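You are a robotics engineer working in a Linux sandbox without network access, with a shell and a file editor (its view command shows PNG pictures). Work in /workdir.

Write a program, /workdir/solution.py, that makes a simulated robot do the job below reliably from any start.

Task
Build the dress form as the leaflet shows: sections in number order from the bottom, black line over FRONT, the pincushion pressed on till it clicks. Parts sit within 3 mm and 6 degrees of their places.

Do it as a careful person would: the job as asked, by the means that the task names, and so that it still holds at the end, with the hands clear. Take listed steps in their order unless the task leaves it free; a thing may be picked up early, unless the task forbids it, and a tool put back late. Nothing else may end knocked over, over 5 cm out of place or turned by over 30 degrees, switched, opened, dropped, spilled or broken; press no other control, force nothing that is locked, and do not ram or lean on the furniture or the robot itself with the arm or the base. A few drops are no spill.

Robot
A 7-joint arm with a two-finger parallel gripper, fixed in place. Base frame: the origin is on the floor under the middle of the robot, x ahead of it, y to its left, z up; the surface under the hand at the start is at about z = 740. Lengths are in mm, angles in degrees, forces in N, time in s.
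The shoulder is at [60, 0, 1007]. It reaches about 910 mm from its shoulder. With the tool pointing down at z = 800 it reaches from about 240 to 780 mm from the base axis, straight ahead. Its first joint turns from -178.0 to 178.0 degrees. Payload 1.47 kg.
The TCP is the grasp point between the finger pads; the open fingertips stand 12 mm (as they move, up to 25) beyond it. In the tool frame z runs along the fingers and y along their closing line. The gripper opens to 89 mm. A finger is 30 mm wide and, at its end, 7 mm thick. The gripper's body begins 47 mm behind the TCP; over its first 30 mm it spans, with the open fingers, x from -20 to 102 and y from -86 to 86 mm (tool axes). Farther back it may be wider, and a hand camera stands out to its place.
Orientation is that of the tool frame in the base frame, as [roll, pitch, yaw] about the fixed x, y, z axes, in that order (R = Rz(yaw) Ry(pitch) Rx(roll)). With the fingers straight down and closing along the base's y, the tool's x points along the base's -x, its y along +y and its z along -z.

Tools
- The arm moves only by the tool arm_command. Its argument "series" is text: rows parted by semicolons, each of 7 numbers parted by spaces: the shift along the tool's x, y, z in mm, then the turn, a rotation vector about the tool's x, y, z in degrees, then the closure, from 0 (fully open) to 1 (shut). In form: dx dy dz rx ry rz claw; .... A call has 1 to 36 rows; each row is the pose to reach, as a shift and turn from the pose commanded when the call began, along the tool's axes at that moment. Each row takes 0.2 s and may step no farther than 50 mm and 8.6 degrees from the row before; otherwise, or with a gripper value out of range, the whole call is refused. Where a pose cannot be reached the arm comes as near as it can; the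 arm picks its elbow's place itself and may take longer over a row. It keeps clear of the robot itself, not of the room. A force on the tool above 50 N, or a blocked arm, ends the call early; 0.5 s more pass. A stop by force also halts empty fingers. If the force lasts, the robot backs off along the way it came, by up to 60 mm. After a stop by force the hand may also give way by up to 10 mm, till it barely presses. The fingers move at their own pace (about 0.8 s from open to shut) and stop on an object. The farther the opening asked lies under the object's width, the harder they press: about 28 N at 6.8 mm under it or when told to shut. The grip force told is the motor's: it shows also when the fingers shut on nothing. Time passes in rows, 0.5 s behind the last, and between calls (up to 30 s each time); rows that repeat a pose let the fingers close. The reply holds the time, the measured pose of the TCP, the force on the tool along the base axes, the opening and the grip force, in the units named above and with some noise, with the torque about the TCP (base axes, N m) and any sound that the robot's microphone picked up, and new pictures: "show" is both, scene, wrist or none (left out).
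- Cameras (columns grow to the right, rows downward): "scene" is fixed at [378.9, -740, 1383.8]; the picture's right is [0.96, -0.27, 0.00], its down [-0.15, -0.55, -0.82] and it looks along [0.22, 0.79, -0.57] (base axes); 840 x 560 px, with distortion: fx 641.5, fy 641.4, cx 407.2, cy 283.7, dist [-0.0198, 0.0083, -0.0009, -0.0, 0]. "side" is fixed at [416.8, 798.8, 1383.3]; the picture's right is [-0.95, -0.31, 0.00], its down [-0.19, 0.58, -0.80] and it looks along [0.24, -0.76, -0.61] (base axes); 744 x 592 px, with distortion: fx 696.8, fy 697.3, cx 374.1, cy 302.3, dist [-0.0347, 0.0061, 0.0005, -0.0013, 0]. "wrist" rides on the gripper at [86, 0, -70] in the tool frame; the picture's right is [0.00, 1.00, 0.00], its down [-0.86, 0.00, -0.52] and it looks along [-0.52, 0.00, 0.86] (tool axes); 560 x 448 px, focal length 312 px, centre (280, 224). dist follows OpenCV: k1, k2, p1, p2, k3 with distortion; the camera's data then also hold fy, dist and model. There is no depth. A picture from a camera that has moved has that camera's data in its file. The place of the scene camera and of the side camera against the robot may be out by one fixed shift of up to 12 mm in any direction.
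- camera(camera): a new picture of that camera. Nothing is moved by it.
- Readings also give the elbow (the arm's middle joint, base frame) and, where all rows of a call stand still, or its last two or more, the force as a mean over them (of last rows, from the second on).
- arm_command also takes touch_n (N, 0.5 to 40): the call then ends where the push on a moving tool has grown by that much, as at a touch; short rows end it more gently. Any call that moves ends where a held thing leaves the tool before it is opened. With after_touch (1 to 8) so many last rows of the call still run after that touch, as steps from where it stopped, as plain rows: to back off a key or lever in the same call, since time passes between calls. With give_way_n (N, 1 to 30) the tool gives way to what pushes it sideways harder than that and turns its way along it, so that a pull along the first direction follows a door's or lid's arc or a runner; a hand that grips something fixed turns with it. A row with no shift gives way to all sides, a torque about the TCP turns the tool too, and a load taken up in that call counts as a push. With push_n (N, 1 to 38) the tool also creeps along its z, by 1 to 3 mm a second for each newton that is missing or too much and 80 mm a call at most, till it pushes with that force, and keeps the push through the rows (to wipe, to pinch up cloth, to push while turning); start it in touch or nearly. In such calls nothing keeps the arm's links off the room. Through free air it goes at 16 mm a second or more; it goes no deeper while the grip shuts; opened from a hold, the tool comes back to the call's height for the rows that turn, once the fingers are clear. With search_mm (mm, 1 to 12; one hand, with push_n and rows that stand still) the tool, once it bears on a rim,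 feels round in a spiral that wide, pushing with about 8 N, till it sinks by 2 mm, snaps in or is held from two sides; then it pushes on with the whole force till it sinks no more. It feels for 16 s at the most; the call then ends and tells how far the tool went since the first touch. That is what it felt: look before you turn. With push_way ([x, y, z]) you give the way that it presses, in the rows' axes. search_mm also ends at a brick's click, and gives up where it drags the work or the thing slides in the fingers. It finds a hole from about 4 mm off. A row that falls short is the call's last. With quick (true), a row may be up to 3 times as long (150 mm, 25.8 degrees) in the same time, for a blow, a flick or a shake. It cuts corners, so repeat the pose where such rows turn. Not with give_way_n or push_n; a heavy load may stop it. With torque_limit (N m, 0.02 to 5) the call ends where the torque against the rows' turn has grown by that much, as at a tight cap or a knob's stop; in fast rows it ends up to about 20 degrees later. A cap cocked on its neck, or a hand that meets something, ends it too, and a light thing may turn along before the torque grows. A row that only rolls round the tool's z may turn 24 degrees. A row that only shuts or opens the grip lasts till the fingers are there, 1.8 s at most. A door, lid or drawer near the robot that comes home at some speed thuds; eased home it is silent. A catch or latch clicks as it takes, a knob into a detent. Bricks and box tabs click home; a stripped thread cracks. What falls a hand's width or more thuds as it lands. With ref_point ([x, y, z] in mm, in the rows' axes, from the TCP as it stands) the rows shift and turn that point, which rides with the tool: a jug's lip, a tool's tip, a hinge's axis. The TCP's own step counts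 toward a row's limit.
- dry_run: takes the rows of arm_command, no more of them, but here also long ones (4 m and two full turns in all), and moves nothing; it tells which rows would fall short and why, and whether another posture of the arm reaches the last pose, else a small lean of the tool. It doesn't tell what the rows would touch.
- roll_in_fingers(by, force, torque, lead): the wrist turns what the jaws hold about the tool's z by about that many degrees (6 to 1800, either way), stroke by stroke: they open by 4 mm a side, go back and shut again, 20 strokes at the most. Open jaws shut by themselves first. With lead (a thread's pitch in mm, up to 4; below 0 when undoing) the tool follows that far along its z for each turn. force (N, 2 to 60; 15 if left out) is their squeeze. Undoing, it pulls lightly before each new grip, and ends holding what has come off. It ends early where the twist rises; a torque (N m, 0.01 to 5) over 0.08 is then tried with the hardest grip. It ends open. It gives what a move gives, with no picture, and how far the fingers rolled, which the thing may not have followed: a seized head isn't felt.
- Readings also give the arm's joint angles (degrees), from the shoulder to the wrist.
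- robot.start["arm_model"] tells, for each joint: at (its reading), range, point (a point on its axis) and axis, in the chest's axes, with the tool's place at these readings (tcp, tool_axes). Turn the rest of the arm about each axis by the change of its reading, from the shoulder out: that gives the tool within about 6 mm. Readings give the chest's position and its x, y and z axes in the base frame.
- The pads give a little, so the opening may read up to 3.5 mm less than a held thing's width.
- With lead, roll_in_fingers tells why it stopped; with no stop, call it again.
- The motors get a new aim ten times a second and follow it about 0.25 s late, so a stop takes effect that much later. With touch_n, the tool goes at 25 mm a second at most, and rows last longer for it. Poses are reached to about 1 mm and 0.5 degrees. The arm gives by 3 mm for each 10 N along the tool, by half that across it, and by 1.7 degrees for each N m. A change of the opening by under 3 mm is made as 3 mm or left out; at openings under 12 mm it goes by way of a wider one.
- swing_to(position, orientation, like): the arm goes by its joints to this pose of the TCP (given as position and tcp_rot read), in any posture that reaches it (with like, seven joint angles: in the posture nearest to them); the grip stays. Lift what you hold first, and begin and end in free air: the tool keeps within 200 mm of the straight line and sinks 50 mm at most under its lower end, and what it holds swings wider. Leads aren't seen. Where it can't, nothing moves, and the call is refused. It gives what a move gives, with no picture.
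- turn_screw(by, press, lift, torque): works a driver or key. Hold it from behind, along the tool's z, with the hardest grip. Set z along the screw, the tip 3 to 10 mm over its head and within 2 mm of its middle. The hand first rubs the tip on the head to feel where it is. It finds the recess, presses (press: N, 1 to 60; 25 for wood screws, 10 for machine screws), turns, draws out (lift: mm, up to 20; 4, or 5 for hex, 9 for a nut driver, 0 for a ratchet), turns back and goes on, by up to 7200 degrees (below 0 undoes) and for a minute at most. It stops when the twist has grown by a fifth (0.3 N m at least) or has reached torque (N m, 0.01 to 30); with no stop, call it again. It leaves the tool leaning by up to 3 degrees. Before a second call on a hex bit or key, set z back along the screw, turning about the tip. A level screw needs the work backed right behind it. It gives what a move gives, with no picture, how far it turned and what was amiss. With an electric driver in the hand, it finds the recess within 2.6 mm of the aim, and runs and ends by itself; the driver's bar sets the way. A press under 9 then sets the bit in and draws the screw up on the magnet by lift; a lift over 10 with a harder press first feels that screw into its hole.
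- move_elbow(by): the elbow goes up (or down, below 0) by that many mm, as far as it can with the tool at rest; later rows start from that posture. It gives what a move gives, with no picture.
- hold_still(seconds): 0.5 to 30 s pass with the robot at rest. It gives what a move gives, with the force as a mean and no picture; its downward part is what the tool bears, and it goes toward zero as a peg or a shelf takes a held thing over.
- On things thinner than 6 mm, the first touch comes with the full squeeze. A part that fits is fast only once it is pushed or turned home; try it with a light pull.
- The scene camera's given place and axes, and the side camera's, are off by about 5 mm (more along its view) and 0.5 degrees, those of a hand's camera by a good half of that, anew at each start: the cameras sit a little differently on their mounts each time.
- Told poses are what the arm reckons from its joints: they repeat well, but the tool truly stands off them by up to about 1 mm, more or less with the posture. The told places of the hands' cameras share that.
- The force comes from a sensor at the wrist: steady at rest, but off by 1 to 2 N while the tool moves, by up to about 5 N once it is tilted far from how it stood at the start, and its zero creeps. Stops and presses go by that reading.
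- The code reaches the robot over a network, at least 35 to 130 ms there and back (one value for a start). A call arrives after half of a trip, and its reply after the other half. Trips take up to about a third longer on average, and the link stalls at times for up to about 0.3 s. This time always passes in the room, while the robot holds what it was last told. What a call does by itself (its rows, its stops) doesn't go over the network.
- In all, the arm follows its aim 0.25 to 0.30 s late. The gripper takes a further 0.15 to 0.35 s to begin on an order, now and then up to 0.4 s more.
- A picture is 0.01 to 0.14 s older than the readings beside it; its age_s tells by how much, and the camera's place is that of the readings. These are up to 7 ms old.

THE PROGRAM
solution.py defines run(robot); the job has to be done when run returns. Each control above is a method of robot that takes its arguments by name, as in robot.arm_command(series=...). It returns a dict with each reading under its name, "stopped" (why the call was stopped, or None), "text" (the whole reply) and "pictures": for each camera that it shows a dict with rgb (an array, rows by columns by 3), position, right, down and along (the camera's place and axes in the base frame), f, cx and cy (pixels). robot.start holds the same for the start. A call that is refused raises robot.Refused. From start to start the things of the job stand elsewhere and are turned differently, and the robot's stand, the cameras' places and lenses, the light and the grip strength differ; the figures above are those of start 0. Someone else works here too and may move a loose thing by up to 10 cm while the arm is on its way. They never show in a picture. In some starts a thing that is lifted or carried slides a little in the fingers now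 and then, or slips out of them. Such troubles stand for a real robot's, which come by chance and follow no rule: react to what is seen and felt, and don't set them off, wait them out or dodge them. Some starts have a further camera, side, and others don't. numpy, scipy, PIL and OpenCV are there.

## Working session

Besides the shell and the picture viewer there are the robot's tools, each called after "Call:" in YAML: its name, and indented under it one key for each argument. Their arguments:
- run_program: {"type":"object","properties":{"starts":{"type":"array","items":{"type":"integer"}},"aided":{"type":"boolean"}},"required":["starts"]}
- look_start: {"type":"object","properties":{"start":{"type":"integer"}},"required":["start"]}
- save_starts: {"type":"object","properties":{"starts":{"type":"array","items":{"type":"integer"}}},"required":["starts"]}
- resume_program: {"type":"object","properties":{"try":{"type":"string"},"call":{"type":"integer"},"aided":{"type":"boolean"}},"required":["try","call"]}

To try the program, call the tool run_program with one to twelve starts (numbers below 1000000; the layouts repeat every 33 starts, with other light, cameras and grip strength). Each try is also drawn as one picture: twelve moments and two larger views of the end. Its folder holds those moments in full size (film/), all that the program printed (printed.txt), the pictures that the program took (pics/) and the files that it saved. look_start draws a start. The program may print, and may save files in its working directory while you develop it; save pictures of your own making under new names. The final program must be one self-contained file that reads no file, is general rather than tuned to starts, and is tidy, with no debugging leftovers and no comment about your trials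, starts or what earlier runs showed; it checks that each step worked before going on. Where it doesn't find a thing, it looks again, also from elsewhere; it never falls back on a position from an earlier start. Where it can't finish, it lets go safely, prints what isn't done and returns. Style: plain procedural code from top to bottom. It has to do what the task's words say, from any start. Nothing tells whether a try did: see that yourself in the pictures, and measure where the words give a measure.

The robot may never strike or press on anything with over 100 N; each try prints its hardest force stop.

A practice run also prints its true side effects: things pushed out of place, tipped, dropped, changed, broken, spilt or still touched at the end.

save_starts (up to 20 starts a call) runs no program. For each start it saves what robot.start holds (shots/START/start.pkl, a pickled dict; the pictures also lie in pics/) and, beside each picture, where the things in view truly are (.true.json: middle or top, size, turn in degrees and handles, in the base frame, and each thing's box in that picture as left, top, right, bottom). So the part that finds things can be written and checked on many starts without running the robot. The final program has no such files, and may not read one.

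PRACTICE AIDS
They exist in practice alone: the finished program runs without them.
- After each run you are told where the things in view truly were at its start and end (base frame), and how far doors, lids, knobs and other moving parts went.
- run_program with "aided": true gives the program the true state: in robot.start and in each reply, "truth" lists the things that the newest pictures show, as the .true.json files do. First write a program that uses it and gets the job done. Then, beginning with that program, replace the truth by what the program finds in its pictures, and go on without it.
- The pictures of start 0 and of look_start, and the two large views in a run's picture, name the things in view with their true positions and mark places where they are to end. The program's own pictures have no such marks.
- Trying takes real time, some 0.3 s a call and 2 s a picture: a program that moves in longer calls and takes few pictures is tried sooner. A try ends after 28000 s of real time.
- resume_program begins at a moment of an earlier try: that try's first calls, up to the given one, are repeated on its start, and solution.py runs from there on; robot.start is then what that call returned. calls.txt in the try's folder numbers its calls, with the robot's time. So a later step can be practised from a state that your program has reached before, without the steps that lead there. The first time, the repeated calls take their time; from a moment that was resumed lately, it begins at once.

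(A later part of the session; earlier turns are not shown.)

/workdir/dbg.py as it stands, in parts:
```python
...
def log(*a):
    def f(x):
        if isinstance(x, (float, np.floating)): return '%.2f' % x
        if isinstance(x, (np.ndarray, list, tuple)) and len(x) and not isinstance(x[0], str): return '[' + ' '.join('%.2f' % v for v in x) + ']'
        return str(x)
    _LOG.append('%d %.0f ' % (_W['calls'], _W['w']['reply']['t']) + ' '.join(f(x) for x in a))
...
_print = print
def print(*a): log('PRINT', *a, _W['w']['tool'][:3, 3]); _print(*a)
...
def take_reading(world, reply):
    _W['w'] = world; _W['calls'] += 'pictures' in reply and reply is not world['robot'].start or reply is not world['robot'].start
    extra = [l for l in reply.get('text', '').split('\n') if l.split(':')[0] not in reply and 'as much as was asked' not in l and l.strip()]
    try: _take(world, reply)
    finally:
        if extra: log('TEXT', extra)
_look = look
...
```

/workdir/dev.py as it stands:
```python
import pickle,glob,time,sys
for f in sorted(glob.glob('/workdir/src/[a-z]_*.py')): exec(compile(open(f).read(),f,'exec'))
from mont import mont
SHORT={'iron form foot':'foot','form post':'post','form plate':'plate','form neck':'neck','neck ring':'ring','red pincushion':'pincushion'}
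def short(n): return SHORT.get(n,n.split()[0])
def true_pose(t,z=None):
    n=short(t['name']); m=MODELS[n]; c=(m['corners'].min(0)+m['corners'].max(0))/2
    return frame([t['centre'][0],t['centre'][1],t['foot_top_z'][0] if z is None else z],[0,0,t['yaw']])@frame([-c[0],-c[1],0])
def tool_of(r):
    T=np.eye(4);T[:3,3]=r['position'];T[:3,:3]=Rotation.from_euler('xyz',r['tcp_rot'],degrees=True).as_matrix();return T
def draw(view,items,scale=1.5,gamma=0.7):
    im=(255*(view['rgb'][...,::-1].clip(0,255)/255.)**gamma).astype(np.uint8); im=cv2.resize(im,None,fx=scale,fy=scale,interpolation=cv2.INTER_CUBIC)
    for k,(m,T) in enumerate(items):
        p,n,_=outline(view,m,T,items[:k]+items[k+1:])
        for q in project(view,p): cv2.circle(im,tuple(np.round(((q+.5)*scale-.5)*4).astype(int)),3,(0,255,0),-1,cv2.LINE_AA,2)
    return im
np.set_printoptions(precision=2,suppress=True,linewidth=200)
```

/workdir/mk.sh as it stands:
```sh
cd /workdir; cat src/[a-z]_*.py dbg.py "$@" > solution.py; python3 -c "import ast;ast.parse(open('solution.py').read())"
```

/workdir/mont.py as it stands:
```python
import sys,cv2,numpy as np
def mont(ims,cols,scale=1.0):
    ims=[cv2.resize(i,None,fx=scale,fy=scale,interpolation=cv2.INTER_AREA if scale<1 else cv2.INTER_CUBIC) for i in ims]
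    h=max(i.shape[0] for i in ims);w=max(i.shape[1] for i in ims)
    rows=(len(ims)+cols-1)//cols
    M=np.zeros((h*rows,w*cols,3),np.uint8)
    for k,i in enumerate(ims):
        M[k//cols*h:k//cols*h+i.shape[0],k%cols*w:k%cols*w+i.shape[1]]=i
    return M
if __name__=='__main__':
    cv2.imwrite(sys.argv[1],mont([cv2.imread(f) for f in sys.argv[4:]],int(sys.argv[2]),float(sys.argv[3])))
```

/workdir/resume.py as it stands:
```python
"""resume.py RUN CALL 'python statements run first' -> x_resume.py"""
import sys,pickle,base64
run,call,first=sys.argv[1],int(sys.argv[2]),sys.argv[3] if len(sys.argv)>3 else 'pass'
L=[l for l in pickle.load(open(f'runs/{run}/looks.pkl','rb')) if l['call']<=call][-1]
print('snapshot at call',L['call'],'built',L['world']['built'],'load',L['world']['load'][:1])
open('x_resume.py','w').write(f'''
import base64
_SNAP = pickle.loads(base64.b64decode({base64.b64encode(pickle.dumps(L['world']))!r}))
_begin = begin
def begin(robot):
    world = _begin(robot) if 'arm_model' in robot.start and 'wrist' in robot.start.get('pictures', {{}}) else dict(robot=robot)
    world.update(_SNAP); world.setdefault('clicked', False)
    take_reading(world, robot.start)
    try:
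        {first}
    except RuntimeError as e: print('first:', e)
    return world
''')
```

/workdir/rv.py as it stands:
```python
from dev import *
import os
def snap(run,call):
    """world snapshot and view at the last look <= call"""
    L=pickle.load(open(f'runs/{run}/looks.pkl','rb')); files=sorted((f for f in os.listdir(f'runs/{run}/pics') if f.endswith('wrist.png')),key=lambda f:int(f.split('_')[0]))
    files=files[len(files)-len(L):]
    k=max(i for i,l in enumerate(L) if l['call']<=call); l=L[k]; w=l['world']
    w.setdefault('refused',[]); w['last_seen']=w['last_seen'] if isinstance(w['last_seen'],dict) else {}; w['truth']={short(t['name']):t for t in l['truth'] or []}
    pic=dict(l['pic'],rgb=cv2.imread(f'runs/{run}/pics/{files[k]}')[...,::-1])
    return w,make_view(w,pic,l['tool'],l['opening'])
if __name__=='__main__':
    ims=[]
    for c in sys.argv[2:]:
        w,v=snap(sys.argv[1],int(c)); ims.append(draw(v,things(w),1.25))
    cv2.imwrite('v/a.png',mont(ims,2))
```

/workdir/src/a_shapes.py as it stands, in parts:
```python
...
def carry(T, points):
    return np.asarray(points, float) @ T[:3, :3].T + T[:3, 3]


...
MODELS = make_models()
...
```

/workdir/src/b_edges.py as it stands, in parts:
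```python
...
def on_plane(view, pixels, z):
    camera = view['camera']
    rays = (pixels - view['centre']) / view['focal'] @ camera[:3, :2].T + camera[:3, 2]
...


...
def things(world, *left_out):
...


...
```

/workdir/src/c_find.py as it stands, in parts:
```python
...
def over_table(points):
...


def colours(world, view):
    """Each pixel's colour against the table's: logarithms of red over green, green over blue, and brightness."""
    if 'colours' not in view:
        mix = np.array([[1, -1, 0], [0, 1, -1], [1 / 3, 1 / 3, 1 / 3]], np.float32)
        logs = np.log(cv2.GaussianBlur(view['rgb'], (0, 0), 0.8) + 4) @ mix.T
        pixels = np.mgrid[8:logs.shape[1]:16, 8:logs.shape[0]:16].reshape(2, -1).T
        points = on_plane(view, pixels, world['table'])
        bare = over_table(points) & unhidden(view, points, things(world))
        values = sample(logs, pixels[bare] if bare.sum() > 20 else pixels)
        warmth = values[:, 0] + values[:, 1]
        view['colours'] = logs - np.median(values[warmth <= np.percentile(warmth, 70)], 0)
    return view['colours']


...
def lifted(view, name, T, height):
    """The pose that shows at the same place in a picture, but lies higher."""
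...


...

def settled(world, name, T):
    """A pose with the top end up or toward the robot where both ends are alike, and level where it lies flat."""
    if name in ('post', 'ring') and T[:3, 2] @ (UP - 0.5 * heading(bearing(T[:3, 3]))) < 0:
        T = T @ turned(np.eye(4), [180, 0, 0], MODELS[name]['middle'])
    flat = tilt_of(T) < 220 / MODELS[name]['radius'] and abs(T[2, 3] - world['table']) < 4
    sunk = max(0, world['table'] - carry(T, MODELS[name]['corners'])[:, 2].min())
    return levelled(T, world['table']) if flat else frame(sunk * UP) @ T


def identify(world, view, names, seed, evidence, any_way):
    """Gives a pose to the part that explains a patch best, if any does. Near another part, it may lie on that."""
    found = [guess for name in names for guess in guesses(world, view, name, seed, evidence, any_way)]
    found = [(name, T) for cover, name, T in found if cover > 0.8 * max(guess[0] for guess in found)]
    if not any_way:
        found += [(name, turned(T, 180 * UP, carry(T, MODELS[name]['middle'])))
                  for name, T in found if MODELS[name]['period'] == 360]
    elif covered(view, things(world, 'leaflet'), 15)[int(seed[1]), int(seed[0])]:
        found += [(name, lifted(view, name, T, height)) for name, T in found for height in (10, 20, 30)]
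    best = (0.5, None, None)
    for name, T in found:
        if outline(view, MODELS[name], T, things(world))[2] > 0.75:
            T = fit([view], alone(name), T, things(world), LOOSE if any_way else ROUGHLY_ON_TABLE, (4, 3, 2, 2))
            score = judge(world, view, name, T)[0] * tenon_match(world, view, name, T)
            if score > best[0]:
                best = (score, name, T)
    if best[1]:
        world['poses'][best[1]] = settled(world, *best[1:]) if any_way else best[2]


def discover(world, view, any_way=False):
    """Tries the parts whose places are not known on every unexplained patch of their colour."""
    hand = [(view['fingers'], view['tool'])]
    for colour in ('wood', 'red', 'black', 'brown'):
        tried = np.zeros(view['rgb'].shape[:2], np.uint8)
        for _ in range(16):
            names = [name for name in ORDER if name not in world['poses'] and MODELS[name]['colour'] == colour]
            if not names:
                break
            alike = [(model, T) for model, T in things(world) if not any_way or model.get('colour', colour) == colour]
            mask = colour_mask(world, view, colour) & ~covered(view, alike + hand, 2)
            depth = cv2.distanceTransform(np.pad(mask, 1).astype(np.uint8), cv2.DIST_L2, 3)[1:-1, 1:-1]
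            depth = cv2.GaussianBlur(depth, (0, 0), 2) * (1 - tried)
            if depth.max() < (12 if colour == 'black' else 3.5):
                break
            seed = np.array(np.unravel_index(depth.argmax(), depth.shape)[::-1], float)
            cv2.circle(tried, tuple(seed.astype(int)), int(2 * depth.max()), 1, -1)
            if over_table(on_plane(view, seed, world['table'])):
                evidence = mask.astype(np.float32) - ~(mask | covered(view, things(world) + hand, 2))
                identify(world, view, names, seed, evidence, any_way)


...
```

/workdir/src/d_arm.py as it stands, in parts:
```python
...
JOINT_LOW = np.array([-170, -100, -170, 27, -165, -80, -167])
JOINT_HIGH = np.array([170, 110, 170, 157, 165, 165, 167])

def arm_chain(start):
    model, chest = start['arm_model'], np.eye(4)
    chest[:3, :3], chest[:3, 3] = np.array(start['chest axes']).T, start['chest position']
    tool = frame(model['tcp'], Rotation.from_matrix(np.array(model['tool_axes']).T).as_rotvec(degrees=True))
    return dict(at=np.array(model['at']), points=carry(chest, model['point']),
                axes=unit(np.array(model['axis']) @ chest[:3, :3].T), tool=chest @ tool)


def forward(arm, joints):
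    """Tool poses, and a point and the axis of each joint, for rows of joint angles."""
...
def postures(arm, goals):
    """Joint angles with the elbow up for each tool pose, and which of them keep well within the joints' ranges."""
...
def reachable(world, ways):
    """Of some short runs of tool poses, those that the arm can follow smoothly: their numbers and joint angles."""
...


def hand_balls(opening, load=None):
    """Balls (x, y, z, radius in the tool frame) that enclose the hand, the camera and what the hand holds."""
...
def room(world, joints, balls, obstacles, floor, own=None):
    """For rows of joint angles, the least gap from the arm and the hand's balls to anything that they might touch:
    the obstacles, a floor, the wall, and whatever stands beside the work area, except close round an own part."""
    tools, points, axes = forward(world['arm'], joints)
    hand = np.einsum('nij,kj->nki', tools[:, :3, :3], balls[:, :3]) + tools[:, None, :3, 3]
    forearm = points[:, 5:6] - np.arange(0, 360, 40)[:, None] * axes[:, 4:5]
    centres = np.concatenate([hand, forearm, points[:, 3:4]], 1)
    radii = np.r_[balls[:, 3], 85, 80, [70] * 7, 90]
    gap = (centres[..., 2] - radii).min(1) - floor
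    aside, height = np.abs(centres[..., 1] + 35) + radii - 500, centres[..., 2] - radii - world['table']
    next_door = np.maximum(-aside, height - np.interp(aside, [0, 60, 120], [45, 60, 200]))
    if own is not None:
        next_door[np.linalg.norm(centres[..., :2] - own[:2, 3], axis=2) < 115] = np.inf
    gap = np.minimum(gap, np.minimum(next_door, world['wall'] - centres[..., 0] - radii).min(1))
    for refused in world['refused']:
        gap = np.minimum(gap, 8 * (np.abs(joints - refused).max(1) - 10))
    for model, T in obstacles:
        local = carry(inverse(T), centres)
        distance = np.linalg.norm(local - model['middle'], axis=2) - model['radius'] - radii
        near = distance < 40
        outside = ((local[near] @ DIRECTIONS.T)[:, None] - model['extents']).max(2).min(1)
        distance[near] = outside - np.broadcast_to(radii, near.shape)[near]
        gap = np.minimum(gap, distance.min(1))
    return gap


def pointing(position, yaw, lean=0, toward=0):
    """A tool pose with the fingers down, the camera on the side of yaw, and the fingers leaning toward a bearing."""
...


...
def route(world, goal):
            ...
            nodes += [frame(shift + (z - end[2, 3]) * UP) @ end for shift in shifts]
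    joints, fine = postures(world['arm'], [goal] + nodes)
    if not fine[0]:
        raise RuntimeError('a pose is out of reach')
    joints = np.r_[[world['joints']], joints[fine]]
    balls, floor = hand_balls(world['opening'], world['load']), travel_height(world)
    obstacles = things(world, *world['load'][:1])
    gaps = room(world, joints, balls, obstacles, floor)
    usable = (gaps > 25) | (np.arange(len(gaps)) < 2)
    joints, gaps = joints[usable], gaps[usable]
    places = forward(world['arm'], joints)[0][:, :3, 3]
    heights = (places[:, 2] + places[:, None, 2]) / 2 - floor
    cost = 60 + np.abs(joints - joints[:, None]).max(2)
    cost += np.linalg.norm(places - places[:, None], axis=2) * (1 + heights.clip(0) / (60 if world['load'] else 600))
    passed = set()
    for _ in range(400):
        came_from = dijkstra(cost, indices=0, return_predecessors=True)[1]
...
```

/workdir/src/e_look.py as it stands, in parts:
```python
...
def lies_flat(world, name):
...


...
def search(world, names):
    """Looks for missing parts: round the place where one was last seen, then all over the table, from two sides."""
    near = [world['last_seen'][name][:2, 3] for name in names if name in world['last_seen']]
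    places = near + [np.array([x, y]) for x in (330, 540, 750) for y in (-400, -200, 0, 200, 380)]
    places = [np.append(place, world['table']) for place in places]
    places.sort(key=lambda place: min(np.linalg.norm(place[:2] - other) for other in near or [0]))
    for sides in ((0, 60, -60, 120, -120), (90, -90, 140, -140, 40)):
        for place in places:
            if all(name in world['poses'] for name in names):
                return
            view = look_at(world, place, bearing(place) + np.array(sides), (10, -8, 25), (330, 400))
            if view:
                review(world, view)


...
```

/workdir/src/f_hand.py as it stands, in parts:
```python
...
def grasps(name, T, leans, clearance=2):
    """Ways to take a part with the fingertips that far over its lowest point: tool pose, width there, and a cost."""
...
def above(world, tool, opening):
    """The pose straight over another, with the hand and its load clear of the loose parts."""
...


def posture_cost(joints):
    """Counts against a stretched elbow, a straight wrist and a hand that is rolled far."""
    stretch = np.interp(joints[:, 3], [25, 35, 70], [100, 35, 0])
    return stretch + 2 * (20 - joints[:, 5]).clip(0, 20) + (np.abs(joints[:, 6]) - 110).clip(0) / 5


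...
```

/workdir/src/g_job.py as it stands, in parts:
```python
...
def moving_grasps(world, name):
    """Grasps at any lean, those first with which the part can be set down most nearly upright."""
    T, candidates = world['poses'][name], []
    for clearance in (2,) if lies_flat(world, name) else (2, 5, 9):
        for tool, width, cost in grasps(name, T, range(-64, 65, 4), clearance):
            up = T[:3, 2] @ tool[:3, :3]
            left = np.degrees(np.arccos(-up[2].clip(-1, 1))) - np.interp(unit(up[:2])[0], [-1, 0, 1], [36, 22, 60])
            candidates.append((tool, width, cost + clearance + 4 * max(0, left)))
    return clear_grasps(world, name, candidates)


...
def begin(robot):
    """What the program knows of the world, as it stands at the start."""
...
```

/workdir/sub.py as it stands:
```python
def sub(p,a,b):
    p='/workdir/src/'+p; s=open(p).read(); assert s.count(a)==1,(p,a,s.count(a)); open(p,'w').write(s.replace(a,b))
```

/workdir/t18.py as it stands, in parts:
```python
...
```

View /workdir/v/a.png

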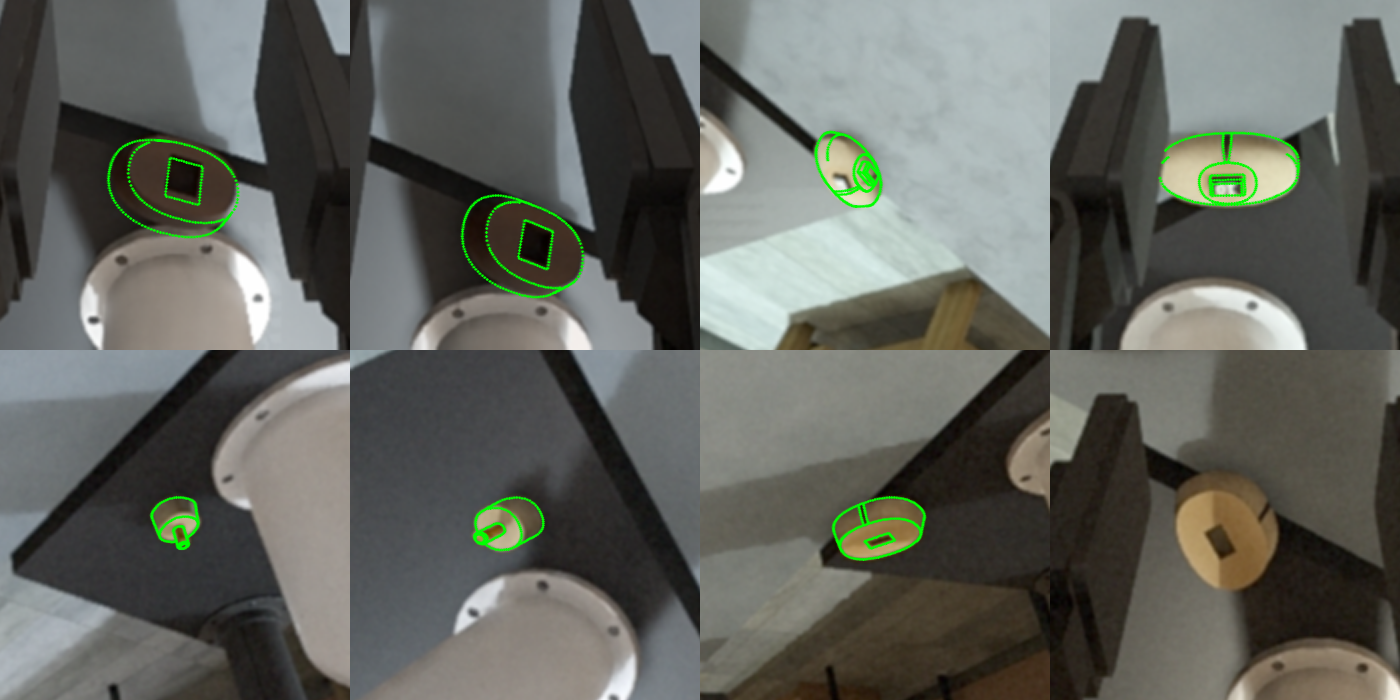

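```bash
cd /workdir; python3 - <<'EOF'
from sub import sub
sub('c_find.py',"""def colours(world, view):""","""def by_the_robot(point):
    \"\"\"Whether a point is on the robot's stand or at the table's edge before it, where a gap catches what rolls.\"\"\"
    return (70 if abs(point[1]) < 180 else 150) < point[0] < 215


def colours(world, view):""")
sub('c_find.py',"""    sunk = max(0, world['table'] - carry(T, MODELS[name]['corners'])[:, 2].min())
    return""","""    sunk = 0 if by_the_robot(T[:3, 3]) else max(0, -clearance_under(world, name, T))
    return""")
sub('c_find.py',"""def settled(world, name, T):""","""def clearance_under(world, name, T):
    return carry(T, MODELS[name]['corners'])[:, 2].min() - world['table']


def settled(world, name, T):""")
sub('c_find.py',"""    best = (0.5, None, None)
""","""    elif by_the_robot(on_plane(view, seed, world['table'])):
        found += [(name, lifted(view, name, T, height)) for name, T in found for height in (-8, -16)]
    best = (0.5, None, None)
""")
sub('c_find.py',"""            if over_table(on_plane(view, seed, world['table'])):
""","""            spot = on_plane(view, seed, world['table'] + 10)
            if over_table(spot) or (any_way and by_the_robot(spot)):
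""")
sub('d_arm.py',"""    for refused in world['refused']:""","""    column = np.linalg.norm((hand - world['arm']['points'][0])[..., :2], axis=2) - balls[:, 3]
    gap = np.minimum(gap, (column - np.interp(hand[..., 2] - world['table'], [0, 120, 300], [62, 90, 120])).min(1))
    for refused in world['refused']:""")
sub('d_arm.py',"""    the obstacles, a floor, the wall, and whatever stands beside the work area, except close round an own part.""",
"""    the obstacles, a floor, the wall, the arm's own column, and whatever stands beside the work area, except close
    round an own part.""")
sub('e_look.py',"""    places = [np.append(place, world['table']) for place in places]""","""    places = [np.append(place, world['table']) for place in places + [[190, -110], [190, 110]]]""")
sub('g_job.py',"""    for clearance in (2,) if lies_flat(world, name) else (2, 5, 9):
        for tool, width, cost in grasps(name, T, range(-64, 65, 4), clearance):""","""    sunk = max(0, -clearance_under(world, name, T))
    for clearance in (2,) if lies_flat(world, name) else (2, 5, 9):
        for tool, width, cost in grasps(name, T, range(-64, 65, 4), sunk + clearance):""")
s=open('resume.py').read()
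s=s.replace("world.setdefault('clicked', False)","world.setdefault('clicked', False); world.setdefault('refused', []); world['last_seen'] = world['last_seen'] if isinstance(world['last_seen'], dict) else {{}}")
open('resume.py','w').write(s)
EOF
sed -i '/dev.over_table=/d' t18.py
cat >> t18.py <<'EOF'
EOF
sed -i "s/        if k<2: /        if T is not None: f=moving_grasps(w,n); print('      grasps',len(f),f and (f[0]['tool'][:3,2],f[0]['width'],f[0]['cost']),len(drags(w,n)))\n        if k<2: /" t18.py; python3 t18.py | cut -c1-190
```

```text
016_start16 67 [[299. 362.]] 416 [160.0, 38.0, 751.0] 127 (array([160.,  38., 751.]), 127, np.float64(0.78)) 1.9
      grasps 0 [] 0
016_start16 69 [[317. 395.]] 452 [160.0, 38.0, 751.0] 127 (array([160.,  38., 750.]), 126, np.float64(0.75)) 1.8
      grasps 0 [] 0
016_start16 71 [[252. 363.]] 416 [160.0, 38.0, 751.0] 127 (array([157.,  38., 749.]), 125, np.float64(0.7)) 1.7
      grasps 0 [] 0
016_start16 110 [[ 68. 200.]] 384 [160.0, 40.0, 751.0] 127 (array([161.,  41., 752.]), 127, np.float64(0.8)) 1.8
      grasps 0 [] 0
016_start16 112 [[ 26. 221.]] 419 [160.0, 40.0, 751.0] 127 (array([160.,  41., 750.]), 128, np.float64(0.85)) 1.7
      grasps 0 [] 0
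016_start16 114 [[ 55. 141.]] 377 [160.0, 40.0, 751.0] 127 (array([160.,  40., 751.]), 127, np.float64(0.78)) 1.7
      grasps 0 [] 0
017_start15 878 [[ 73. 186.]] 681 [181.0, -88.0, 751.0] 0 (array([164., -96., 737.]), 4, np.float64(0.67)) 2.3
      grasps 0 [] 28
017_start15 910 [[261. 331.]] 399 [182.0, -88.0, 751.0] 0 (array([182., -89., 751.]), 0, np.float64(0.59)) 2.2
      grasps 0 [] 28
017_start15 954 [[146. 257.]] 380 [183.0, -88.0, 751.0] 0 (array([183., -89., 751.]), 0, np.float64(0.73)) 2.5
      grasps 0 [] 28
017_start15 965 [[ 95. 160.]] 371 [183.0, -88.0, 751.0] 0 (array([183., -89., 751.]), 0, np.float64(0.58)) 2.5
      grasps 0 [] 28
017_start15 969 [[ 50. 319.]] 479 [183.0, -88.0, 751.0] 0 (array([182., -89., 751.]), 0, np.float64(0.7)) 2.6
      grasps 0 [] 28
017_start18 1030 [[433. 124.]] 594 [91.0, 94.0, 759.0] 0 (array([ 88.,  95., 760.]), 0, np.float64(0.59)) 1.9
      grasps 0 [] 0
017_start18 1033 [[ 75. 227.]] 476 [91.0, 94.0, 759.0] 0 (array([ 90.,  93., 760.]), 0, np.float64(0.71)) 1.9
      grasps 0 [] 0
017_start18 1038 [[248. 388.]] 444 [91.0, 94.0, 759.0] 0 (array([ 91.,  93., 760.]), 0, np.float64(0.69)) 1.9
      grasps 0 [] 0
017_start18 1078 [[ 54. 113.]] 456 [91.0, 94.0, 759.0] 0 (array([ 90.,  93., 760.]), 0, np.float64(0.72)) 1.9
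      grasps 0 [] 0
017_start18 1080 [[ 60. 100.]] 451 [91.0, 94.0, 759.0] 0 (array([ 94.,  94., 742.]), 170, np.float64(0.65)) 2.0
      grasps 0 [] 0
018_start38 700 [[430. 181.]] 615 [163.0, 129.0, 751.0] 169 (array([164., 128., 753.]), 167, np.float64(0.81)) 2.2
      grasps 9 (array([-0.35, -0.54, -0.77]), np.float64(54.66316695672967), np.float64(376.8227961840235)) 29
018_start38 717 [[255. 329.]] 395 [163.0, 130.0, 751.0] 169 (array([160., 128., 749.]), 166, np.float64(0.73)) 2.3
      grasps 4 (array([-0.34, -0.55, -0.77]), np.float64(55.48955700004718), np.float64(407.65205436359923)) 24
018_start38 736 [[307. 407.]] 478 [163.0, 129.0, 751.0] 169 (array([159., 124., 747.]), 168, np.float64(0.71)) 2.1
      grasps 2 (array([-0.36, -0.53, -0.77]), np.float64(55.49443981040045), np.float64(403.1139652243347)) 20
018_start38 749 [[90. 35.]] 365 [163.0, 130.0, 751.0] 169 (array([163., 129., 752.]), 172, np.float64(0.64)) 1.9
      grasps 7 (array([-0.4 , -0.5 , -0.77]), np.float64(55.50577530401482), np.float64(372.1850357730491)) 26
018_start38 761 [[ 99. 155.]] 365 [163.0, 130.0, 751.0] 169 None 10.8
```

```bash
cd /workdir; cat > t19.py <<'EOF'
from rv import *
for r,name,c in (('016_start16','plate',69),('017_start15','shoulder',954),('017_start18','neck',1033)):
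    w,v=snap(r,c); w['poses'].pop(name,None); discover(w,v,True); T=w['poses'][name]
    c=grasps(name,T,range(-64,65,4),2+max(0,-clearance_under(w,name,T))); print(r,len(c),T[:3,:3].T.round(2).tolist())
    goals=[(tool,above(w,tool,width+16)) for tool,width,_ in c]
    R=reachable(w,goals); print('reachable',len(R)); out=[]
    for i,j in R:
        tool,width,cost=c[i]; way=np.linspace(*j,4); b=hand_balls(min(88.8,width+9))
        col=np.linalg.norm((carry(tool,b[:,:3])-[60,0,0])[:,:2],axis=1)-b[:,3]; k=col.argmin()
        out.append((room(w,way,b,things(w,name),w['table'],T).min(),room(w,way,b[-4:],things(w,name),w['table'],T).min(),tool[:3,2],tool[:3,0],round(width),round(cost),col[k].round(),(carry(tool,b[k,:3])[2]-740).round(),j[0].round()))
    for o in sorted(out,key=lambda o:-o[0])[:4]: print('%.0f %.0f'%o[:2],*o[2:])
EOF
python3 t19.py
```

```text
016_start16 322 [[0.0, -1.0, -0.02], [-0.59, -0.01, 0.8], [-0.81, 0.01, -0.59]]
reachable 15
-25 43 [-0.78 -0.13 -0.62] [ 0.61  0.1  -0.79] 77 73 93.0 27.0 [ 14.   9.   0. 157.   4.  66.   1.]
-32 36 [-0.78 -0.27 -0.56] [ 0.53  0.18 -0.83] 75 93 96.0 28.0 [ 20.  13.   0. 154.   1.  69.   0.]
-33 36 [-0.82 -0.13 -0.56] [ 0.55  0.09 -0.83] 77 76 94.0 28.0 [ 14.  13.   0. 153.   4.  69.   1.]
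-33 36 [-0.82  0.13 -0.56] [ 0.55 -0.09 -0.83] 77 74 79.0 28.0 [  2.  12.   0. 155.  10.  68.   3.]
017_start15 66 [[0.46, 0.89, 0.0], [-0.89, 0.46, 0.0], [0.0, 0.0, 1.0]]
reachable 1
-45 23 [ 0.42  0.8  -0.44] [-0.2  -0.39 -0.9 ] 46 54 105.0 54.0 [-85.  18.   0. 154.  31.  71.   5.]
017_start18 792 [[0.98, -0.21, 0.0], [0.21, 0.98, 0.0], [0.0, 0.0, 1.0]]
reachable 18
-28 40 [-0.56 -0.62 -0.56] [ 0.37  0.42 -0.83] 34 53 71.0 28.0 [ 56.  11.   0. 156.   7.  69.   2.]
-28 40 [-0.17 -0.81 -0.56] [ 0.12  0.55 -0.83] 34 45 84.0 28.0 [ 76.  12.   0. 154.  -2.  70.  -1.]
-28 40 [ 0.04 -0.83 -0.56] [-0.03  0.56 -0.83] 34 48 72.0 28.0 [ 86.  11.   0. 155.  -6.  69.  -2.]
-28 40 [-0.38 -0.74 -0.56] [ 0.25  0.5  -0.83] 34 50 77.0 28.0 [ 66.  11.   0. 155.   3.  70.   1.]
```

```bash
cd /workdir; python3 - <<'EOF'
from rv import *
s=pickle.load(open(glob.glob('shots/*/start.pkl')[0],'rb')); print(s['arm_model']['range'])
import dev
dev.JOINT_HIGH[3]=190
exec(open('t19.py').read().replace('from rv import *',''))
EOF
```

```text
[[-175.0, 175.0], [-116.0, 118.0], [-175.0, 175.0], [-3.0, 181.0], [-175.0, 175.0], [-95.0, 178.0], [-175.0, 175.0]]
016_start16 322 [[0.0, -1.0, -0.02], [-0.59, -0.01, 0.8], [-0.81, 0.01, -0.59]]
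reachable 50
6 12 [-0.5  -0.17 -0.85] [ 0.8   0.28 -0.53] 75 73 96.0 22.0 [ 21. -15.   0. 173.   1.  54.   1.]
6 21 [-0.56 -0.19 -0.81] [ 0.76  0.27 -0.59] 75 78 97.0 23.0 [ 20. -10.   0. 170.   1.  56.   1.]
5 19 [-0.58 -0.09 -0.81] [ 0.8   0.13 -0.59] 77 58 89.0 23.0 [ 15. -10.   0. 170.   4.  56.   2.]
4 11 [-0.52 -0.08 -0.85] [ 0.84  0.14 -0.53] 77 53 89.0 22.0 [ 16. -15.   0. 174.   4.  54.   3.]
017_start15 66 [[0.46, 0.89, 0.0], [-0.89, 0.46, 0.0], [0.0, 0.0, 1.0]]
reachable 22
-4 27 [ 0.3   0.57 -0.77] [-0.36 -0.68 -0.64] 46 30 89.0 90.0 [-72. -11.   0. 172.  34.  55.  16.]
-5 31 [ 0.32  0.62 -0.72] [-0.33 -0.64 -0.69] 46 34 92.0 82.0 [-75.  -6.   0. 169.  34.  57.  13.]
-5 33 [ 0.32  0.62 -0.72] [0.33 0.64 0.69] 46 34 92.0 82.0 [ -75.   -6.    0.  169.   34.   57. -167.]
-7 27 [ 0.3   0.57 -0.77] [0.36 0.68 0.64] 46 30 89.0 90.0 [ -72.  -11.    0.  172.   34.   55. -164.]
017_start18 792 [[0.98, -0.21, 0.0], [0.21, 0.98, 0.0], [0.0, 0.0, 1.0]]
reachable 132
1 28 [-0.13 -0.63 -0.77] [ 0.16  0.75 -0.64] 34 27 79.0 24.0 [ 76.  -7.   0. 167.  -2.  60.  -1.]
1 19 [-0.12 -0.57 -0.81] [ 0.17  0.79 -0.59] 34 23 78.0 22.0 [ 75. -13.   0. 171.  -2.  58.  -1.]
0 9 [-0.11 -0.52 -0.85] [ 0.18  0.83 -0.53] 34 18 77.0 21.0 [ 75. -19.   0. 174.  -2.  56.  -1.]
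-0 28 [-0.29 -0.57 -0.77] [ 0.35  0.68 -0.64] 34 32 78.0 24.0 [ 67.  -7.   0. 167.   3.  60.   1.]
```

```bash
cd /workdir; cat > x_probe.py <<'EOF'

def run(robot):
    world = begin(robot); JOINT_HIGH[3] = 181
    for lean in (45, 38, 30):
      for r in (200, 170, 140, 110):
        goal = pointing([60 + r * np.cos(1.0), r * np.sin(1.0), 810], 57.3, lean, 237.3)
        j, fine = postures(world['arm'], [goal])
        angles = Rotation.from_matrix(goal[:3, :3]).as_euler('xyz', degrees=True)
        try:
            rep = robot.swing_to(position=goal[:3, 3].tolist(), orientation=angles.tolist(), like=j[0].tolist())
            d = robot.dry_run(series=' '.join('%.2f' % x for x in (*(np.array([0, 0, -50.]) @ goal[:3, :3]), 0, 0, 0, 0)))
            _print(lean, r, j[0].round(), fine[0], np.round(rep['joint angles']), np.round(rep['position'] - goal[:3, 3]), rep['stopped'], '|', d['text'][:90].replace('\n', ' '))
        except robot.Refused as e: _print(lean, r, j[0].round(), fine[0], 'refused', e)
EOF
sh mk.sh x_probe.py
```

```text
(no output)
```

Call:
run_program:
  starts: [0]
  aided: true

```text
start 0: the program ran to its end; ended at 14 s after 24 calls; force stops 0; side effects: none; picture: runs/020_start0/film.png
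truly, at the start (base frame, mm): iron form foot middle [491.0, 11.0, 755.0], turned -41.0 degrees; form post middle [824.0, -211.0, 774.0], turned 6.0 degrees; form plate middle [477.0, 201.0, 753.0], turned 103.0 degrees; seat section middle [651.0, -100.0, 751.0], turned -87.0 degrees; hip section middle [672.0, 334.0, 751.0], turned -116.0 degrees; haunch section middle [548.0, -285.0, 751.0], turned -73.0 degrees; belly section middle [601.0, 197.0, 751.0], turned -75.0 degrees; waist section middle [736.0, -80.0, 751.0], turned 127.0 degrees; midriff section middle [570.0, -162.0, 751.0], turned -122.0 degrees; rib section middle [779.0, 337.0, 751.0], turned -74.0 degrees; bust section middle [667.0, -242.0, 751.0], turned -74.0 degrees; chest section middle [484.0, 309.0, 751.0], turned -109.0 degrees; shoulder section middle [705.0, 199.0, 751.0], turned -137.0 degrees; form neck middle [836.0, -285.0, 759.0], turned -46.0 degrees; neck ring middle [680.0, 61.0, 744.0], turned 144.0 degrees; red pincushion middle [777.0, 69.0, 754.0], turned -37.0 degrees
truly, at the end (base frame, mm): iron form foot middle [491.0, 11.0, 755.0], turned -41.0 degrees; form post middle [824.0, -211.0, 774.0], turned 6.0 degrees; form plate middle [477.0, 201.0, 753.0], turned 103.0 degrees; seat section middle [651.0, -100.0, 751.0], turned -87.0 degrees; hip section middle [672.0, 334.0, 751.0], turned -116.0 degrees; haunch section middle [548.0, -285.0, 751.0], turned -73.0 degrees; belly section middle [601.0, 197.0, 751.0], turned -75.0 degrees; waist section middle [736.0, -80.0, 751.0], turned 127.0 degrees; midriff section middle [570.0, -162.0, 751.0], turned -122.0 degrees; rib section middle [779.0, 337.0, 751.0], turned -74.0 degrees; bust section middle [667.0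, -242.0, 751.0], turned -74.0 degrees; chest section middle [484.0, 309.0, 751.0], turned -109.0 degrees; shoulder section middle [705.0, 199.0, 751.0], turned -137.0 degrees; form neck middle [836.0, -285.0, 759.0], turned -46.0 degrees; neck ring middle [680.0, 61.0, 744.0], turned 144.0 degrees; red pincushion middle [777.0, 69.0, 754.0], turned -37.0 degrees
45 200 [ 57.   5.   0. 144.   0.  76.   0.] True [ 50.   6.   7. 144.  -0.  76.   1.] [-0. -0.  0.] None | would fall short: row 1 (row 1: the arm would meet the robot's body; short by 4.0 mm and 0
45 170 [ 57.   1.   0. 150.   0.  74.   0.] True [ 50.   1.   7. 150.   0.  74.   0.] [-0. -0.  0.] None | would fall short: row 1 (row 1: the arm would meet the robot's body; short by 4.0 mm and 0
45 140 [ 57.  -4.   0. 156.   0.  73.   0.] True [ 50.  -4.   8. 156.   0.  73.  -0.] [0. 0. 0.] None | would fall short: row 1 (row 1: the arm would meet the robot's body; short by 4.0 mm and 0
45 110 [ 57. -10.   0. 162.   0.  73.   0.] True [ 56. -10.   2. 162.   0.  73.  -0.] [-0. -0.  0.] None | would fall short: row 1 (row 1: the arm would meet the robot's body; short by 4.0 mm and 0
38 200 [ 57.  -1.   0. 150.   0.  70.   0.] True [ 55.  -1.   2. 149.   0.  70.   0.] [ 1.  1. -0.] None | would fall short: row 1 (row 1: the arm would meet the robot's body; short by 4.0 mm and 0
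38 170 [ 57.  -7.   0. 155.   0.  69.   0.] True [ 55.  -7.   2. 156.   0.  69.   0.] [-0. -0.  0.] None | would fall short: row 1 (row 1: the arm would meet the robot's body; short by 4.0 mm and 0
38 140 [ 57. -12.   0. 161.   0.  69.   0.] True [ 55. -12.   3. 161.   0.  69.  -0.] [-0.  0.  0.] None | would fall short: row 1 (row 1: the arm would meet the robot's body; short by 4.0 mm and 0
38 110 [ 57. -19.   0. 167.   0.  70.   0.] True [ 55. -19.   3. 167.   1.  70.  -0.] [-0.  0.  0.] None | would fall short: row 1 (row 1: the arm would meet the robot's body; short by 4.0 mm and 0
30 200 [ 57.  -9.   0. 156.   0.  63.   0.] True [ 54.  -9.   3. 156.   1.  64.  -0.] [-0.  1.  0.] None | would fall short: row 1 (row 1: the arm would meet the robot's body; short by 3.0 mm and 0
30 170 [ 57. -15.   0. 162.   0.  64.   0.] True [ 54. -16.   3. 162.   1.  64.  -1.] [ 0. -0.  0.] None | would fall short: row 1 (row 1: the arm would meet the robot's body; short by 3.0 mm and 0
30 140 [ 57. -22.   0. 167.   0.  65.   0.] True [ 54. -22.   4. 167.   1.  65.  -1.] [-0.  0.  0.] None | would fall short: row 1 (row 1: the arm would meet the robot's body; short by 3.0 mm and 0
30 110 [ 57. -30.   0. 173.   0.  67.   0.] True [ 58. -30.  -1. 173.  -0.  68.   0.] [0. 0. 0.] None | would fall short: row 1 (row 1: the arm would meet the robot's body; short by 3.0 mm and 0
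```

```bash
cd /workdir; python3 - <<'EOF'
from sub import sub
sub('d_arm.py',"JOINT_HIGH = np.array([170, 110, 170, 157,","JOINT_HIGH = np.array([170, 110, 170, 174,")
sub('d_arm.py',"[0, 120, 300], [62, 90, 120]","[60, 200, 300], [64, 90, 115]")
sub('d_arm.py',"usable = (gaps > 25) | (np.arange(len(gaps)) < 2)","usable = (gaps > 25) & (joints[:, 3] < 157) | (np.arange(len(gaps)) < 2)")
sub('f_hand.py',"""a stretched elbow, a straight wrist and a hand that is rolled far.\"\"\"
    stretch = np.interp(joints[:, 3], [25, 35, 70], [100, 35, 0])""","""a stretched or folded elbow, a straight wrist and a hand that is rolled far.\"\"\"
    stretch = np.interp(joints[:, 3], [25, 35, 70, 152, 175], [100, 35, 0, 0, 60])""")
sub('g_job.py',"""    sunk = max(0, -clearance_under(world, name, T))
""","""    sunk = max(0, -clearance_under(world, name, T)) + 4 * by_the_robot(T[:3, 3])
""")
EOF
python3 t18.py | grep -A1 "^016_start16 69\|^017_start15 954\|^017_start18 1033\|^018_start38 749" | cut -c1-190; python3 resume.py 016_start16 60 "pass"; sed -n '57,62p' runs/016_start16/calls.txt; sh mk.sh x_resume.py
```

```text
016_start16 69 [[317. 395.]] 452 [160.0, 38.0, 751.0] 127 (array([160.,  38., 750.]), 126, np.float64(0.75)) 1.8
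      grasps 7 (array([-0.59, -0.  , -0.81]), np.float64(77.78826197612712), np.float64(608.897007303575)) 28
--
017_start15 954 [[146. 257.]] 380 [183.0, -88.0, 751.0] 0 (array([183., -89., 751.]), 0, np.float64(0.73)) 2.4
      grasps 0 [] 108
--
017_start18 1033 [[ 75. 227.]] 476 [91.0, 94.0, 759.0] 0 (array([ 90.,  93., 760.]), 0, np.float64(0.71)) 1.9
      grasps 3 (array([-0.12, -0.57, -0.81]), np.float64(33.98556289110553), np.float64(82.98480610719697)) 0
--
018_start38 749 [[90. 35.]] 365 [163.0, 130.0, 751.0] 169 (array([163., 129., 752.]), 172, np.float64(0.64)) 2.1
      grasps 87 (array([-0.4 , -0.5 , -0.77]), np.float64(55.50577530401482), np.float64(379.9689608772003)) 102
snapshot at call 60 built 1 load ()
57 100.8 s arm_command
58 102.2 s swing_to
59 103.7 s swing_to
60 104.5 s arm_command
61 106.2 s swing_to
62 107.8 s swing_to
```

Call:
resume_program:
  try: "016_start16"
  call: 60
  aided: true

```text
start 16: the program ran to its end; ended at 252 s after 101 calls; force stops 0; side effects: form plate is still touched; picture: runs/021_start16/film.png
truly, at the start (base frame, mm): iron form foot middle [540.0, -20.0, 755.0], turned -90.0 degrees; form post middle [530.0, 122.0, 774.0], turned 9.0 degrees; form plate middle [361.0, 131.0, 753.0], turned 19.0 degrees; seat section middle [614.0, -147.0, 751.0], turned -85.0 degrees; hip section middle [622.0, 262.0, 751.0], turned -93.0 degrees; haunch section middle [433.0, -317.0, 751.0], turned -3.0 degrees; belly section middle [608.0, 96.0, 751.0], turned -90.0 degrees; waist section middle [720.0, -149.0, 751.0], turned -86.0 degrees; midriff section middle [443.0, -138.0, 751.0], turned -47.0 degrees; rib section middle [728.0, 265.0, 751.0], turned 32.0 degrees; bust section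 middle [715.0, -291.0, 751.0], turned -76.0 degrees; chest section middle [496.0, 213.0, 751.0], turned 80.0 degrees; shoulder section middle [724.0, 150.0, 751.0], turned -86.0 degrees; form neck middle [676.0, -395.0, 759.0], turned 23.0 degrees; neck ring middle [433.0, -13.0, 744.0], turned -15.0 degrees; red pincushion middle [632.0, -51.0, 754.0], turned -168.0 degrees
truly, at the end (base frame, mm): iron form foot middle [540.0, -20.0, 755.0], turned -90.0 degrees; form post middle [530.0, 122.0, 774.0], turned 9.0 degrees; form plate middle [160.0, 41.0, 751.0], turned 90.0 degrees; seat section middle [614.0, -147.0, 751.0], turned -85.0 degrees; hip section middle [622.0, 262.0, 751.0], turned -93.0 degrees; haunch section middle [433.0, -317.0, 751.0], turned -3.0 degrees; belly section middle [608.0, 96.0, 751.0], turned -90.0 degrees; waist section middle [720.0, -149.0, 751.0], turned -86.0 degrees; midriff section middle [443.0, -138.0, 751.0], turned -47.0 degrees; rib section middle [728.0, 265.0, 751.0], turned 32.0 degrees; bust section middle [715.0, -291.0, 751.0], turned -76.0 degrees; chest section middle [496.0, 213.0, 751.0], turned 80.0 degrees; shoulder section middle [724.0, 150.0, 751.0], turned -86.0 degrees; form neck middle [676.0, -395.0, 759.0], turned 23.0 degrees; neck ring middle [433.0, -13.0, 744.0], turned -15.0 degrees; red pincushion middle [632.0, -51.0, 754.0], turned -168.0 degrees
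Trouble: the arm refused a swing
Trouble: the arm refused a swing
Trouble: the fingers met something on their way down to the plate
Trouble: the fingers met something on their way down to the plate
Trouble: the fingers met something on their way down to the plate
Trouble: the fingers met something on their way down to the plate
Trouble: the fingers met something on their way down to the plate
Trouble: the fingers met something on their way down to the plate
Not done: post, plate, seat, hip, haunch, belly, waist, midriff, rib, bust, chest, shoulder, neck, ring, pincushion
built 1 cpu 18
```

```bash
cd /workdir; head -14 runs/021_start16/log.txt | cut -c1-330; tail -n +61 runs/021_start16/calls.txt | head -16 | tr '\n' ';'
```

```text
5 110 form foot 0.82 [0.30 -0.13] -0.01 [0.29 -0.14] -0.01
5 110 check foot 0.79
7 114 REFUSED [-31.30 -25.10 -0.90 134.90 7.70 78.70 9.20] [-37.59 -51.92 0.00 155.96 -0.26 77.94 -7.45] it found no way there; nothing moved
7 114 PRINT Trouble: the arm refused a swing [339.20 -139.80 997.80]
7 114 REFUSED [-31.30 -25.10 -0.90 134.90 7.70 78.70 9.20] [-36.73 -44.43 0.00 142.03 -0.23 84.39 -6.62] it found no way there; nothing moved
7 114 PRINT Trouble: the arm refused a swing [339.20 -139.80 997.80]
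11 119 aside plate
16 128 grasp plate 126.96 [170.29 38.26 758.93] [-0.53 -0.00 -0.85] -0.53 77.77 596.51
22 138 PRINT Trouble: the fingers met something on their way down to the plate [162.10 38.70 786.70]
25 142 aside plate
30 150 grasp plate 126.91 [170.42 38.91 759.04] [-0.53 -0.00 -0.85] -0.53 77.78 596.48
37 160 PRINT Trouble: the fingers met something on their way down to the plate [162.40 39.60 787.00]
40 164 aside plate
45 172 grasp plate 126.76 [170.24 39.34 758.88] [-0.53 -0.00 -0.85] -0.53 77.78 596.10
61 105.4 s swing_to;62 106.2 s arm_command;63 107.9 s swing_to;64 109.6 s swing_to;65 110.4 s arm_command;66 112.1 s swing_to;67 113.5 s swing_to;68 115.8 s swing_to;69 117.0 s swing_to;70 118.2 s swing_to;71 119.0 s arm_command;72 122.9 s swing_to;73 123.8 s arm_command;74 125.3 s swing_to;75 126.7 s swing_to;76 127.5 s arm_command;
```

```bash
cd /workdir; python3 - <<'EOF'
from rv import *
w,v=snap('021_start16',19)
for j in ([-37.59,-51.92,0,155.96,-0.26,77.94,-7.45],[-36.73,-44.43,0,142.03,-.23,84.39,-6.62],[-37.48,-77.61,0,155.37,2.77,89.54,-12.15],[-31.3,-25.1,-.9,134.9,7.7,78.7,9.2]):
    T,p,a=forward(w['arm'],np.array([j])); b=hand_balls(88.8); h=carry(T[0],b[:,:3]); col=np.linalg.norm(h[:,:2]-[60,0],axis=1)-b[:,3]; k=col.argmin()
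    print(T[0,:3,3].round(),T[0,:3,2].round(2),col[k].round(),h[k].round(),'wrist',p[0,5].round(),p[0,6].round(),'elbow',p[0,3].round())
f=moving_grasps(w,'plate'); print(f[0], w['tool'][:3,3])
EOF
python3 rv.py 021_start16 16 21; sed -i "s/        if extra: log('TEXT', extra)/        if extra: log('TEXT', extra)\n        if reply.get('stopped') and 'touch' not in reply['stopped']: log('STOP', reply['stopped'], reply['position'], reply['force'])/" dbg.py
```

```text
[ 234. -135.  972.] [-0.03  0.02 -1.  ] 167.0 [ 238. -137. 1097.] wrist [ 181.  -93. 1221.] [ 238. -138. 1121.] elbow [ -97.  121. 1229.]
[ 259. -150. 1035.] [-0.03  0.02 -1.  ] 196.0 [ 263. -152. 1160.] wrist [ 206. -109. 1284.] [ 264. -153. 1185.] elbow [ -74.  100. 1253.]
[ 204.  -95. 1046.] [ 0.2  -0.1  -0.97] 61.0 [ 155.  -72. 1279.] wrist [  94.  -26. 1269.] [ 173.  -81. 1192.] elbow [-158.  167. 1121.]
[ 340. -140.  998.] [-0.05  0.19 -0.98] 272.0 [ 346. -164. 1121.] wrist [ 289. -146. 1251.] [ 347. -169. 1145.] elbow [  -6.   39. 1295.]
{'tool': array([[  0.81,   0.02,  -0.59, 158.38],
       [  0.02,  -1.  ,  -0.01,  37.72],
       [ -0.59,   0.  ,  -0.81, 768.01],
       [  0.  ,   0.  ,   0.  ,   1.  ]]), 'width': np.float64(77.78357080512242), 'opening': 88.8, 'cost': np.float64(610.2462384016744)} [156.3 150.9 912.6]
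```

View /workdir/v/a.png

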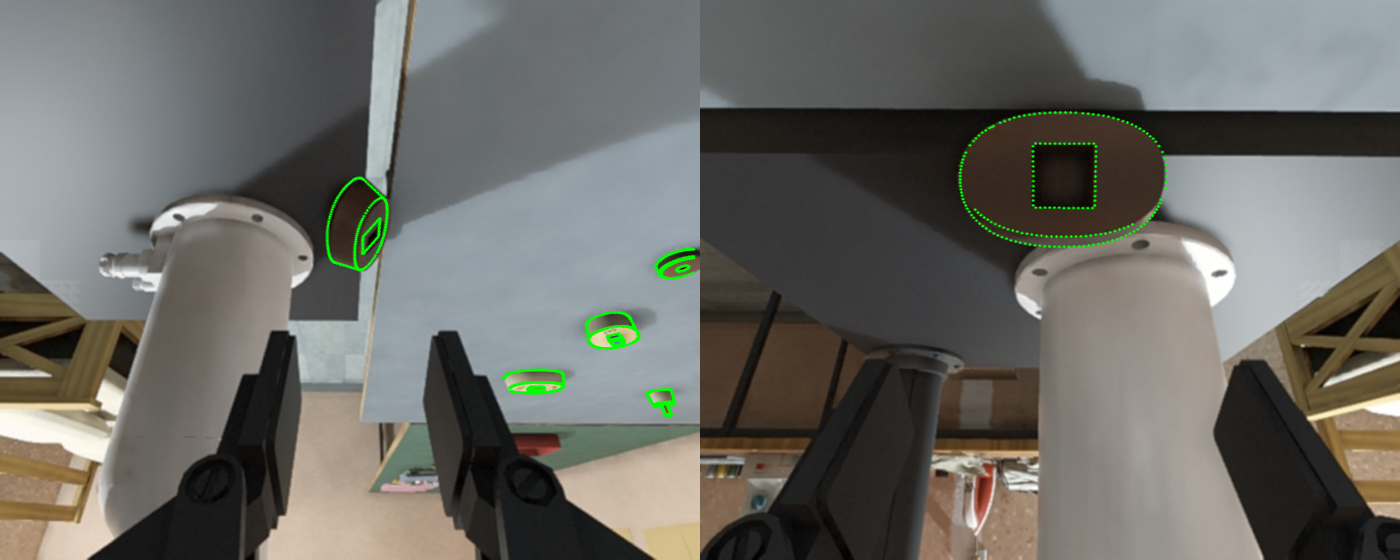

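```bash
cd /workdir; python3 - <<'EOF'
from rv import *
J=np.array([l['world']['joints'] for d in glob.glob('runs/019*')+glob.glob('runs/016*') if 'start16' not in d for l in pickle.load(open(d+'/looks.pkl','rb'))])
print(len(J),np.percentile(J[:,1],[0,0.2,1,5]),np.percentile(J[:,3],[95,99,100]))
w,v=snap('021_start16',21); print(on_plane(v,np.array([[(915-700)/1.25,355/1.25],[(1125-700)/1.25,275/1.25]]),740))
EOF
cat >> x_resume.py <<'EOF'

_slide = slide
def slide(world, goal, step=12.0, **options):
    r = _slide(world, goal, step, **options)
    if not r: log('SLIDE', goal[:3, 3], repr(world['reply']['text']), world['reply']['stopped'])
    return r
_next = next_step
def next_step(world, failures):
    if failures > 2: world['done'] = True
    else: _next(world, failures)
EOF
sh mk.sh x_resume.py
```

```text
1983 [-46.8  -25.7  -24.12 -16.7 ] [146.9 153.6 157. ]
[[-99.41 171.25 740.  ]
 [ 66.14  -2.09 740.  ]]
```

Call:
resume_program:
  try: "016_start16"
  call: 60
  aided: true

```text
start 16: the program ran to its end; ended at 144 s after 30 calls; force stops 0; side effects: form plate is still touched; picture: runs/022_start16/film.png
truly, at the start (base frame, mm): iron form foot middle [540.0, -20.0, 755.0], turned -90.0 degrees; form post middle [530.0, 122.0, 774.0], turned 9.0 degrees; form plate middle [361.0, 131.0, 753.0], turned 19.0 degrees; seat section middle [614.0, -147.0, 751.0], turned -85.0 degrees; hip section middle [622.0, 262.0, 751.0], turned -93.0 degrees; haunch section middle [433.0, -317.0, 751.0], turned -3.0 degrees; belly section middle [608.0, 96.0, 751.0], turned -90.0 degrees; waist section middle [720.0, -149.0, 751.0], turned -86.0 degrees; midriff section middle [443.0, -138.0, 751.0], turned -47.0 degrees; rib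 section middle [728.0, 265.0, 751.0], turned 32.0 degrees; bust section middle [715.0, -291.0, 751.0], turned -76.0 degrees; chest section middle [496.0, 213.0, 751.0], turned 80.0 degrees; shoulder section middle [724.0, 150.0, 751.0], turned -86.0 degrees; form neck middle [676.0, -395.0, 759.0], turned 23.0 degrees; neck ring middle [433.0, -13.0, 744.0], turned -15.0 degrees; red pincushion middle [632.0, -51.0, 754.0], turned -168.0 degrees
truly, at the end (base frame, mm): iron form foot middle [540.0, -20.0, 755.0], turned -90.0 degrees; form post middle [530.0, 122.0, 774.0], turned 9.0 degrees; form plate middle [160.0, 39.0, 751.0], turned 90.0 degrees; seat section middle [614.0, -147.0, 751.0], turned -85.0 degrees; hip section middle [622.0, 262.0, 751.0], turned -93.0 degrees; haunch section middle [433.0, -317.0, 751.0], turned -3.0 degrees; belly section middle [608.0, 96.0, 751.0], turned -90.0 degrees; waist section middle [720.0, -149.0, 751.0], turned -86.0 degrees; midriff section middle [443.0, -138.0, 751.0], turned -47.0 degrees; rib section middle [728.0, 265.0, 751.0], turned 32.0 degrees; bust section middle [715.0, -291.0, 751.0], turned -76.0 degrees; chest section middle [496.0, 213.0, 751.0], turned 80.0 degrees; shoulder section middle [724.0, 150.0, 751.0], turned -86.0 degrees; form neck middle [676.0, -395.0, 759.0], turned 23.0 degrees; neck ring middle [433.0, -13.0, 744.0], turned -15.0 degrees; red pincushion middle [632.0, -51.0, 754.0], turned -168.0 degrees
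Trouble: the arm refused a swing
Trouble: the arm refused a swing
Trouble: the fingers met something on their way down to the plate
The dress form is built, and the pincushion has clicked home.
built 1 cpu 4
```

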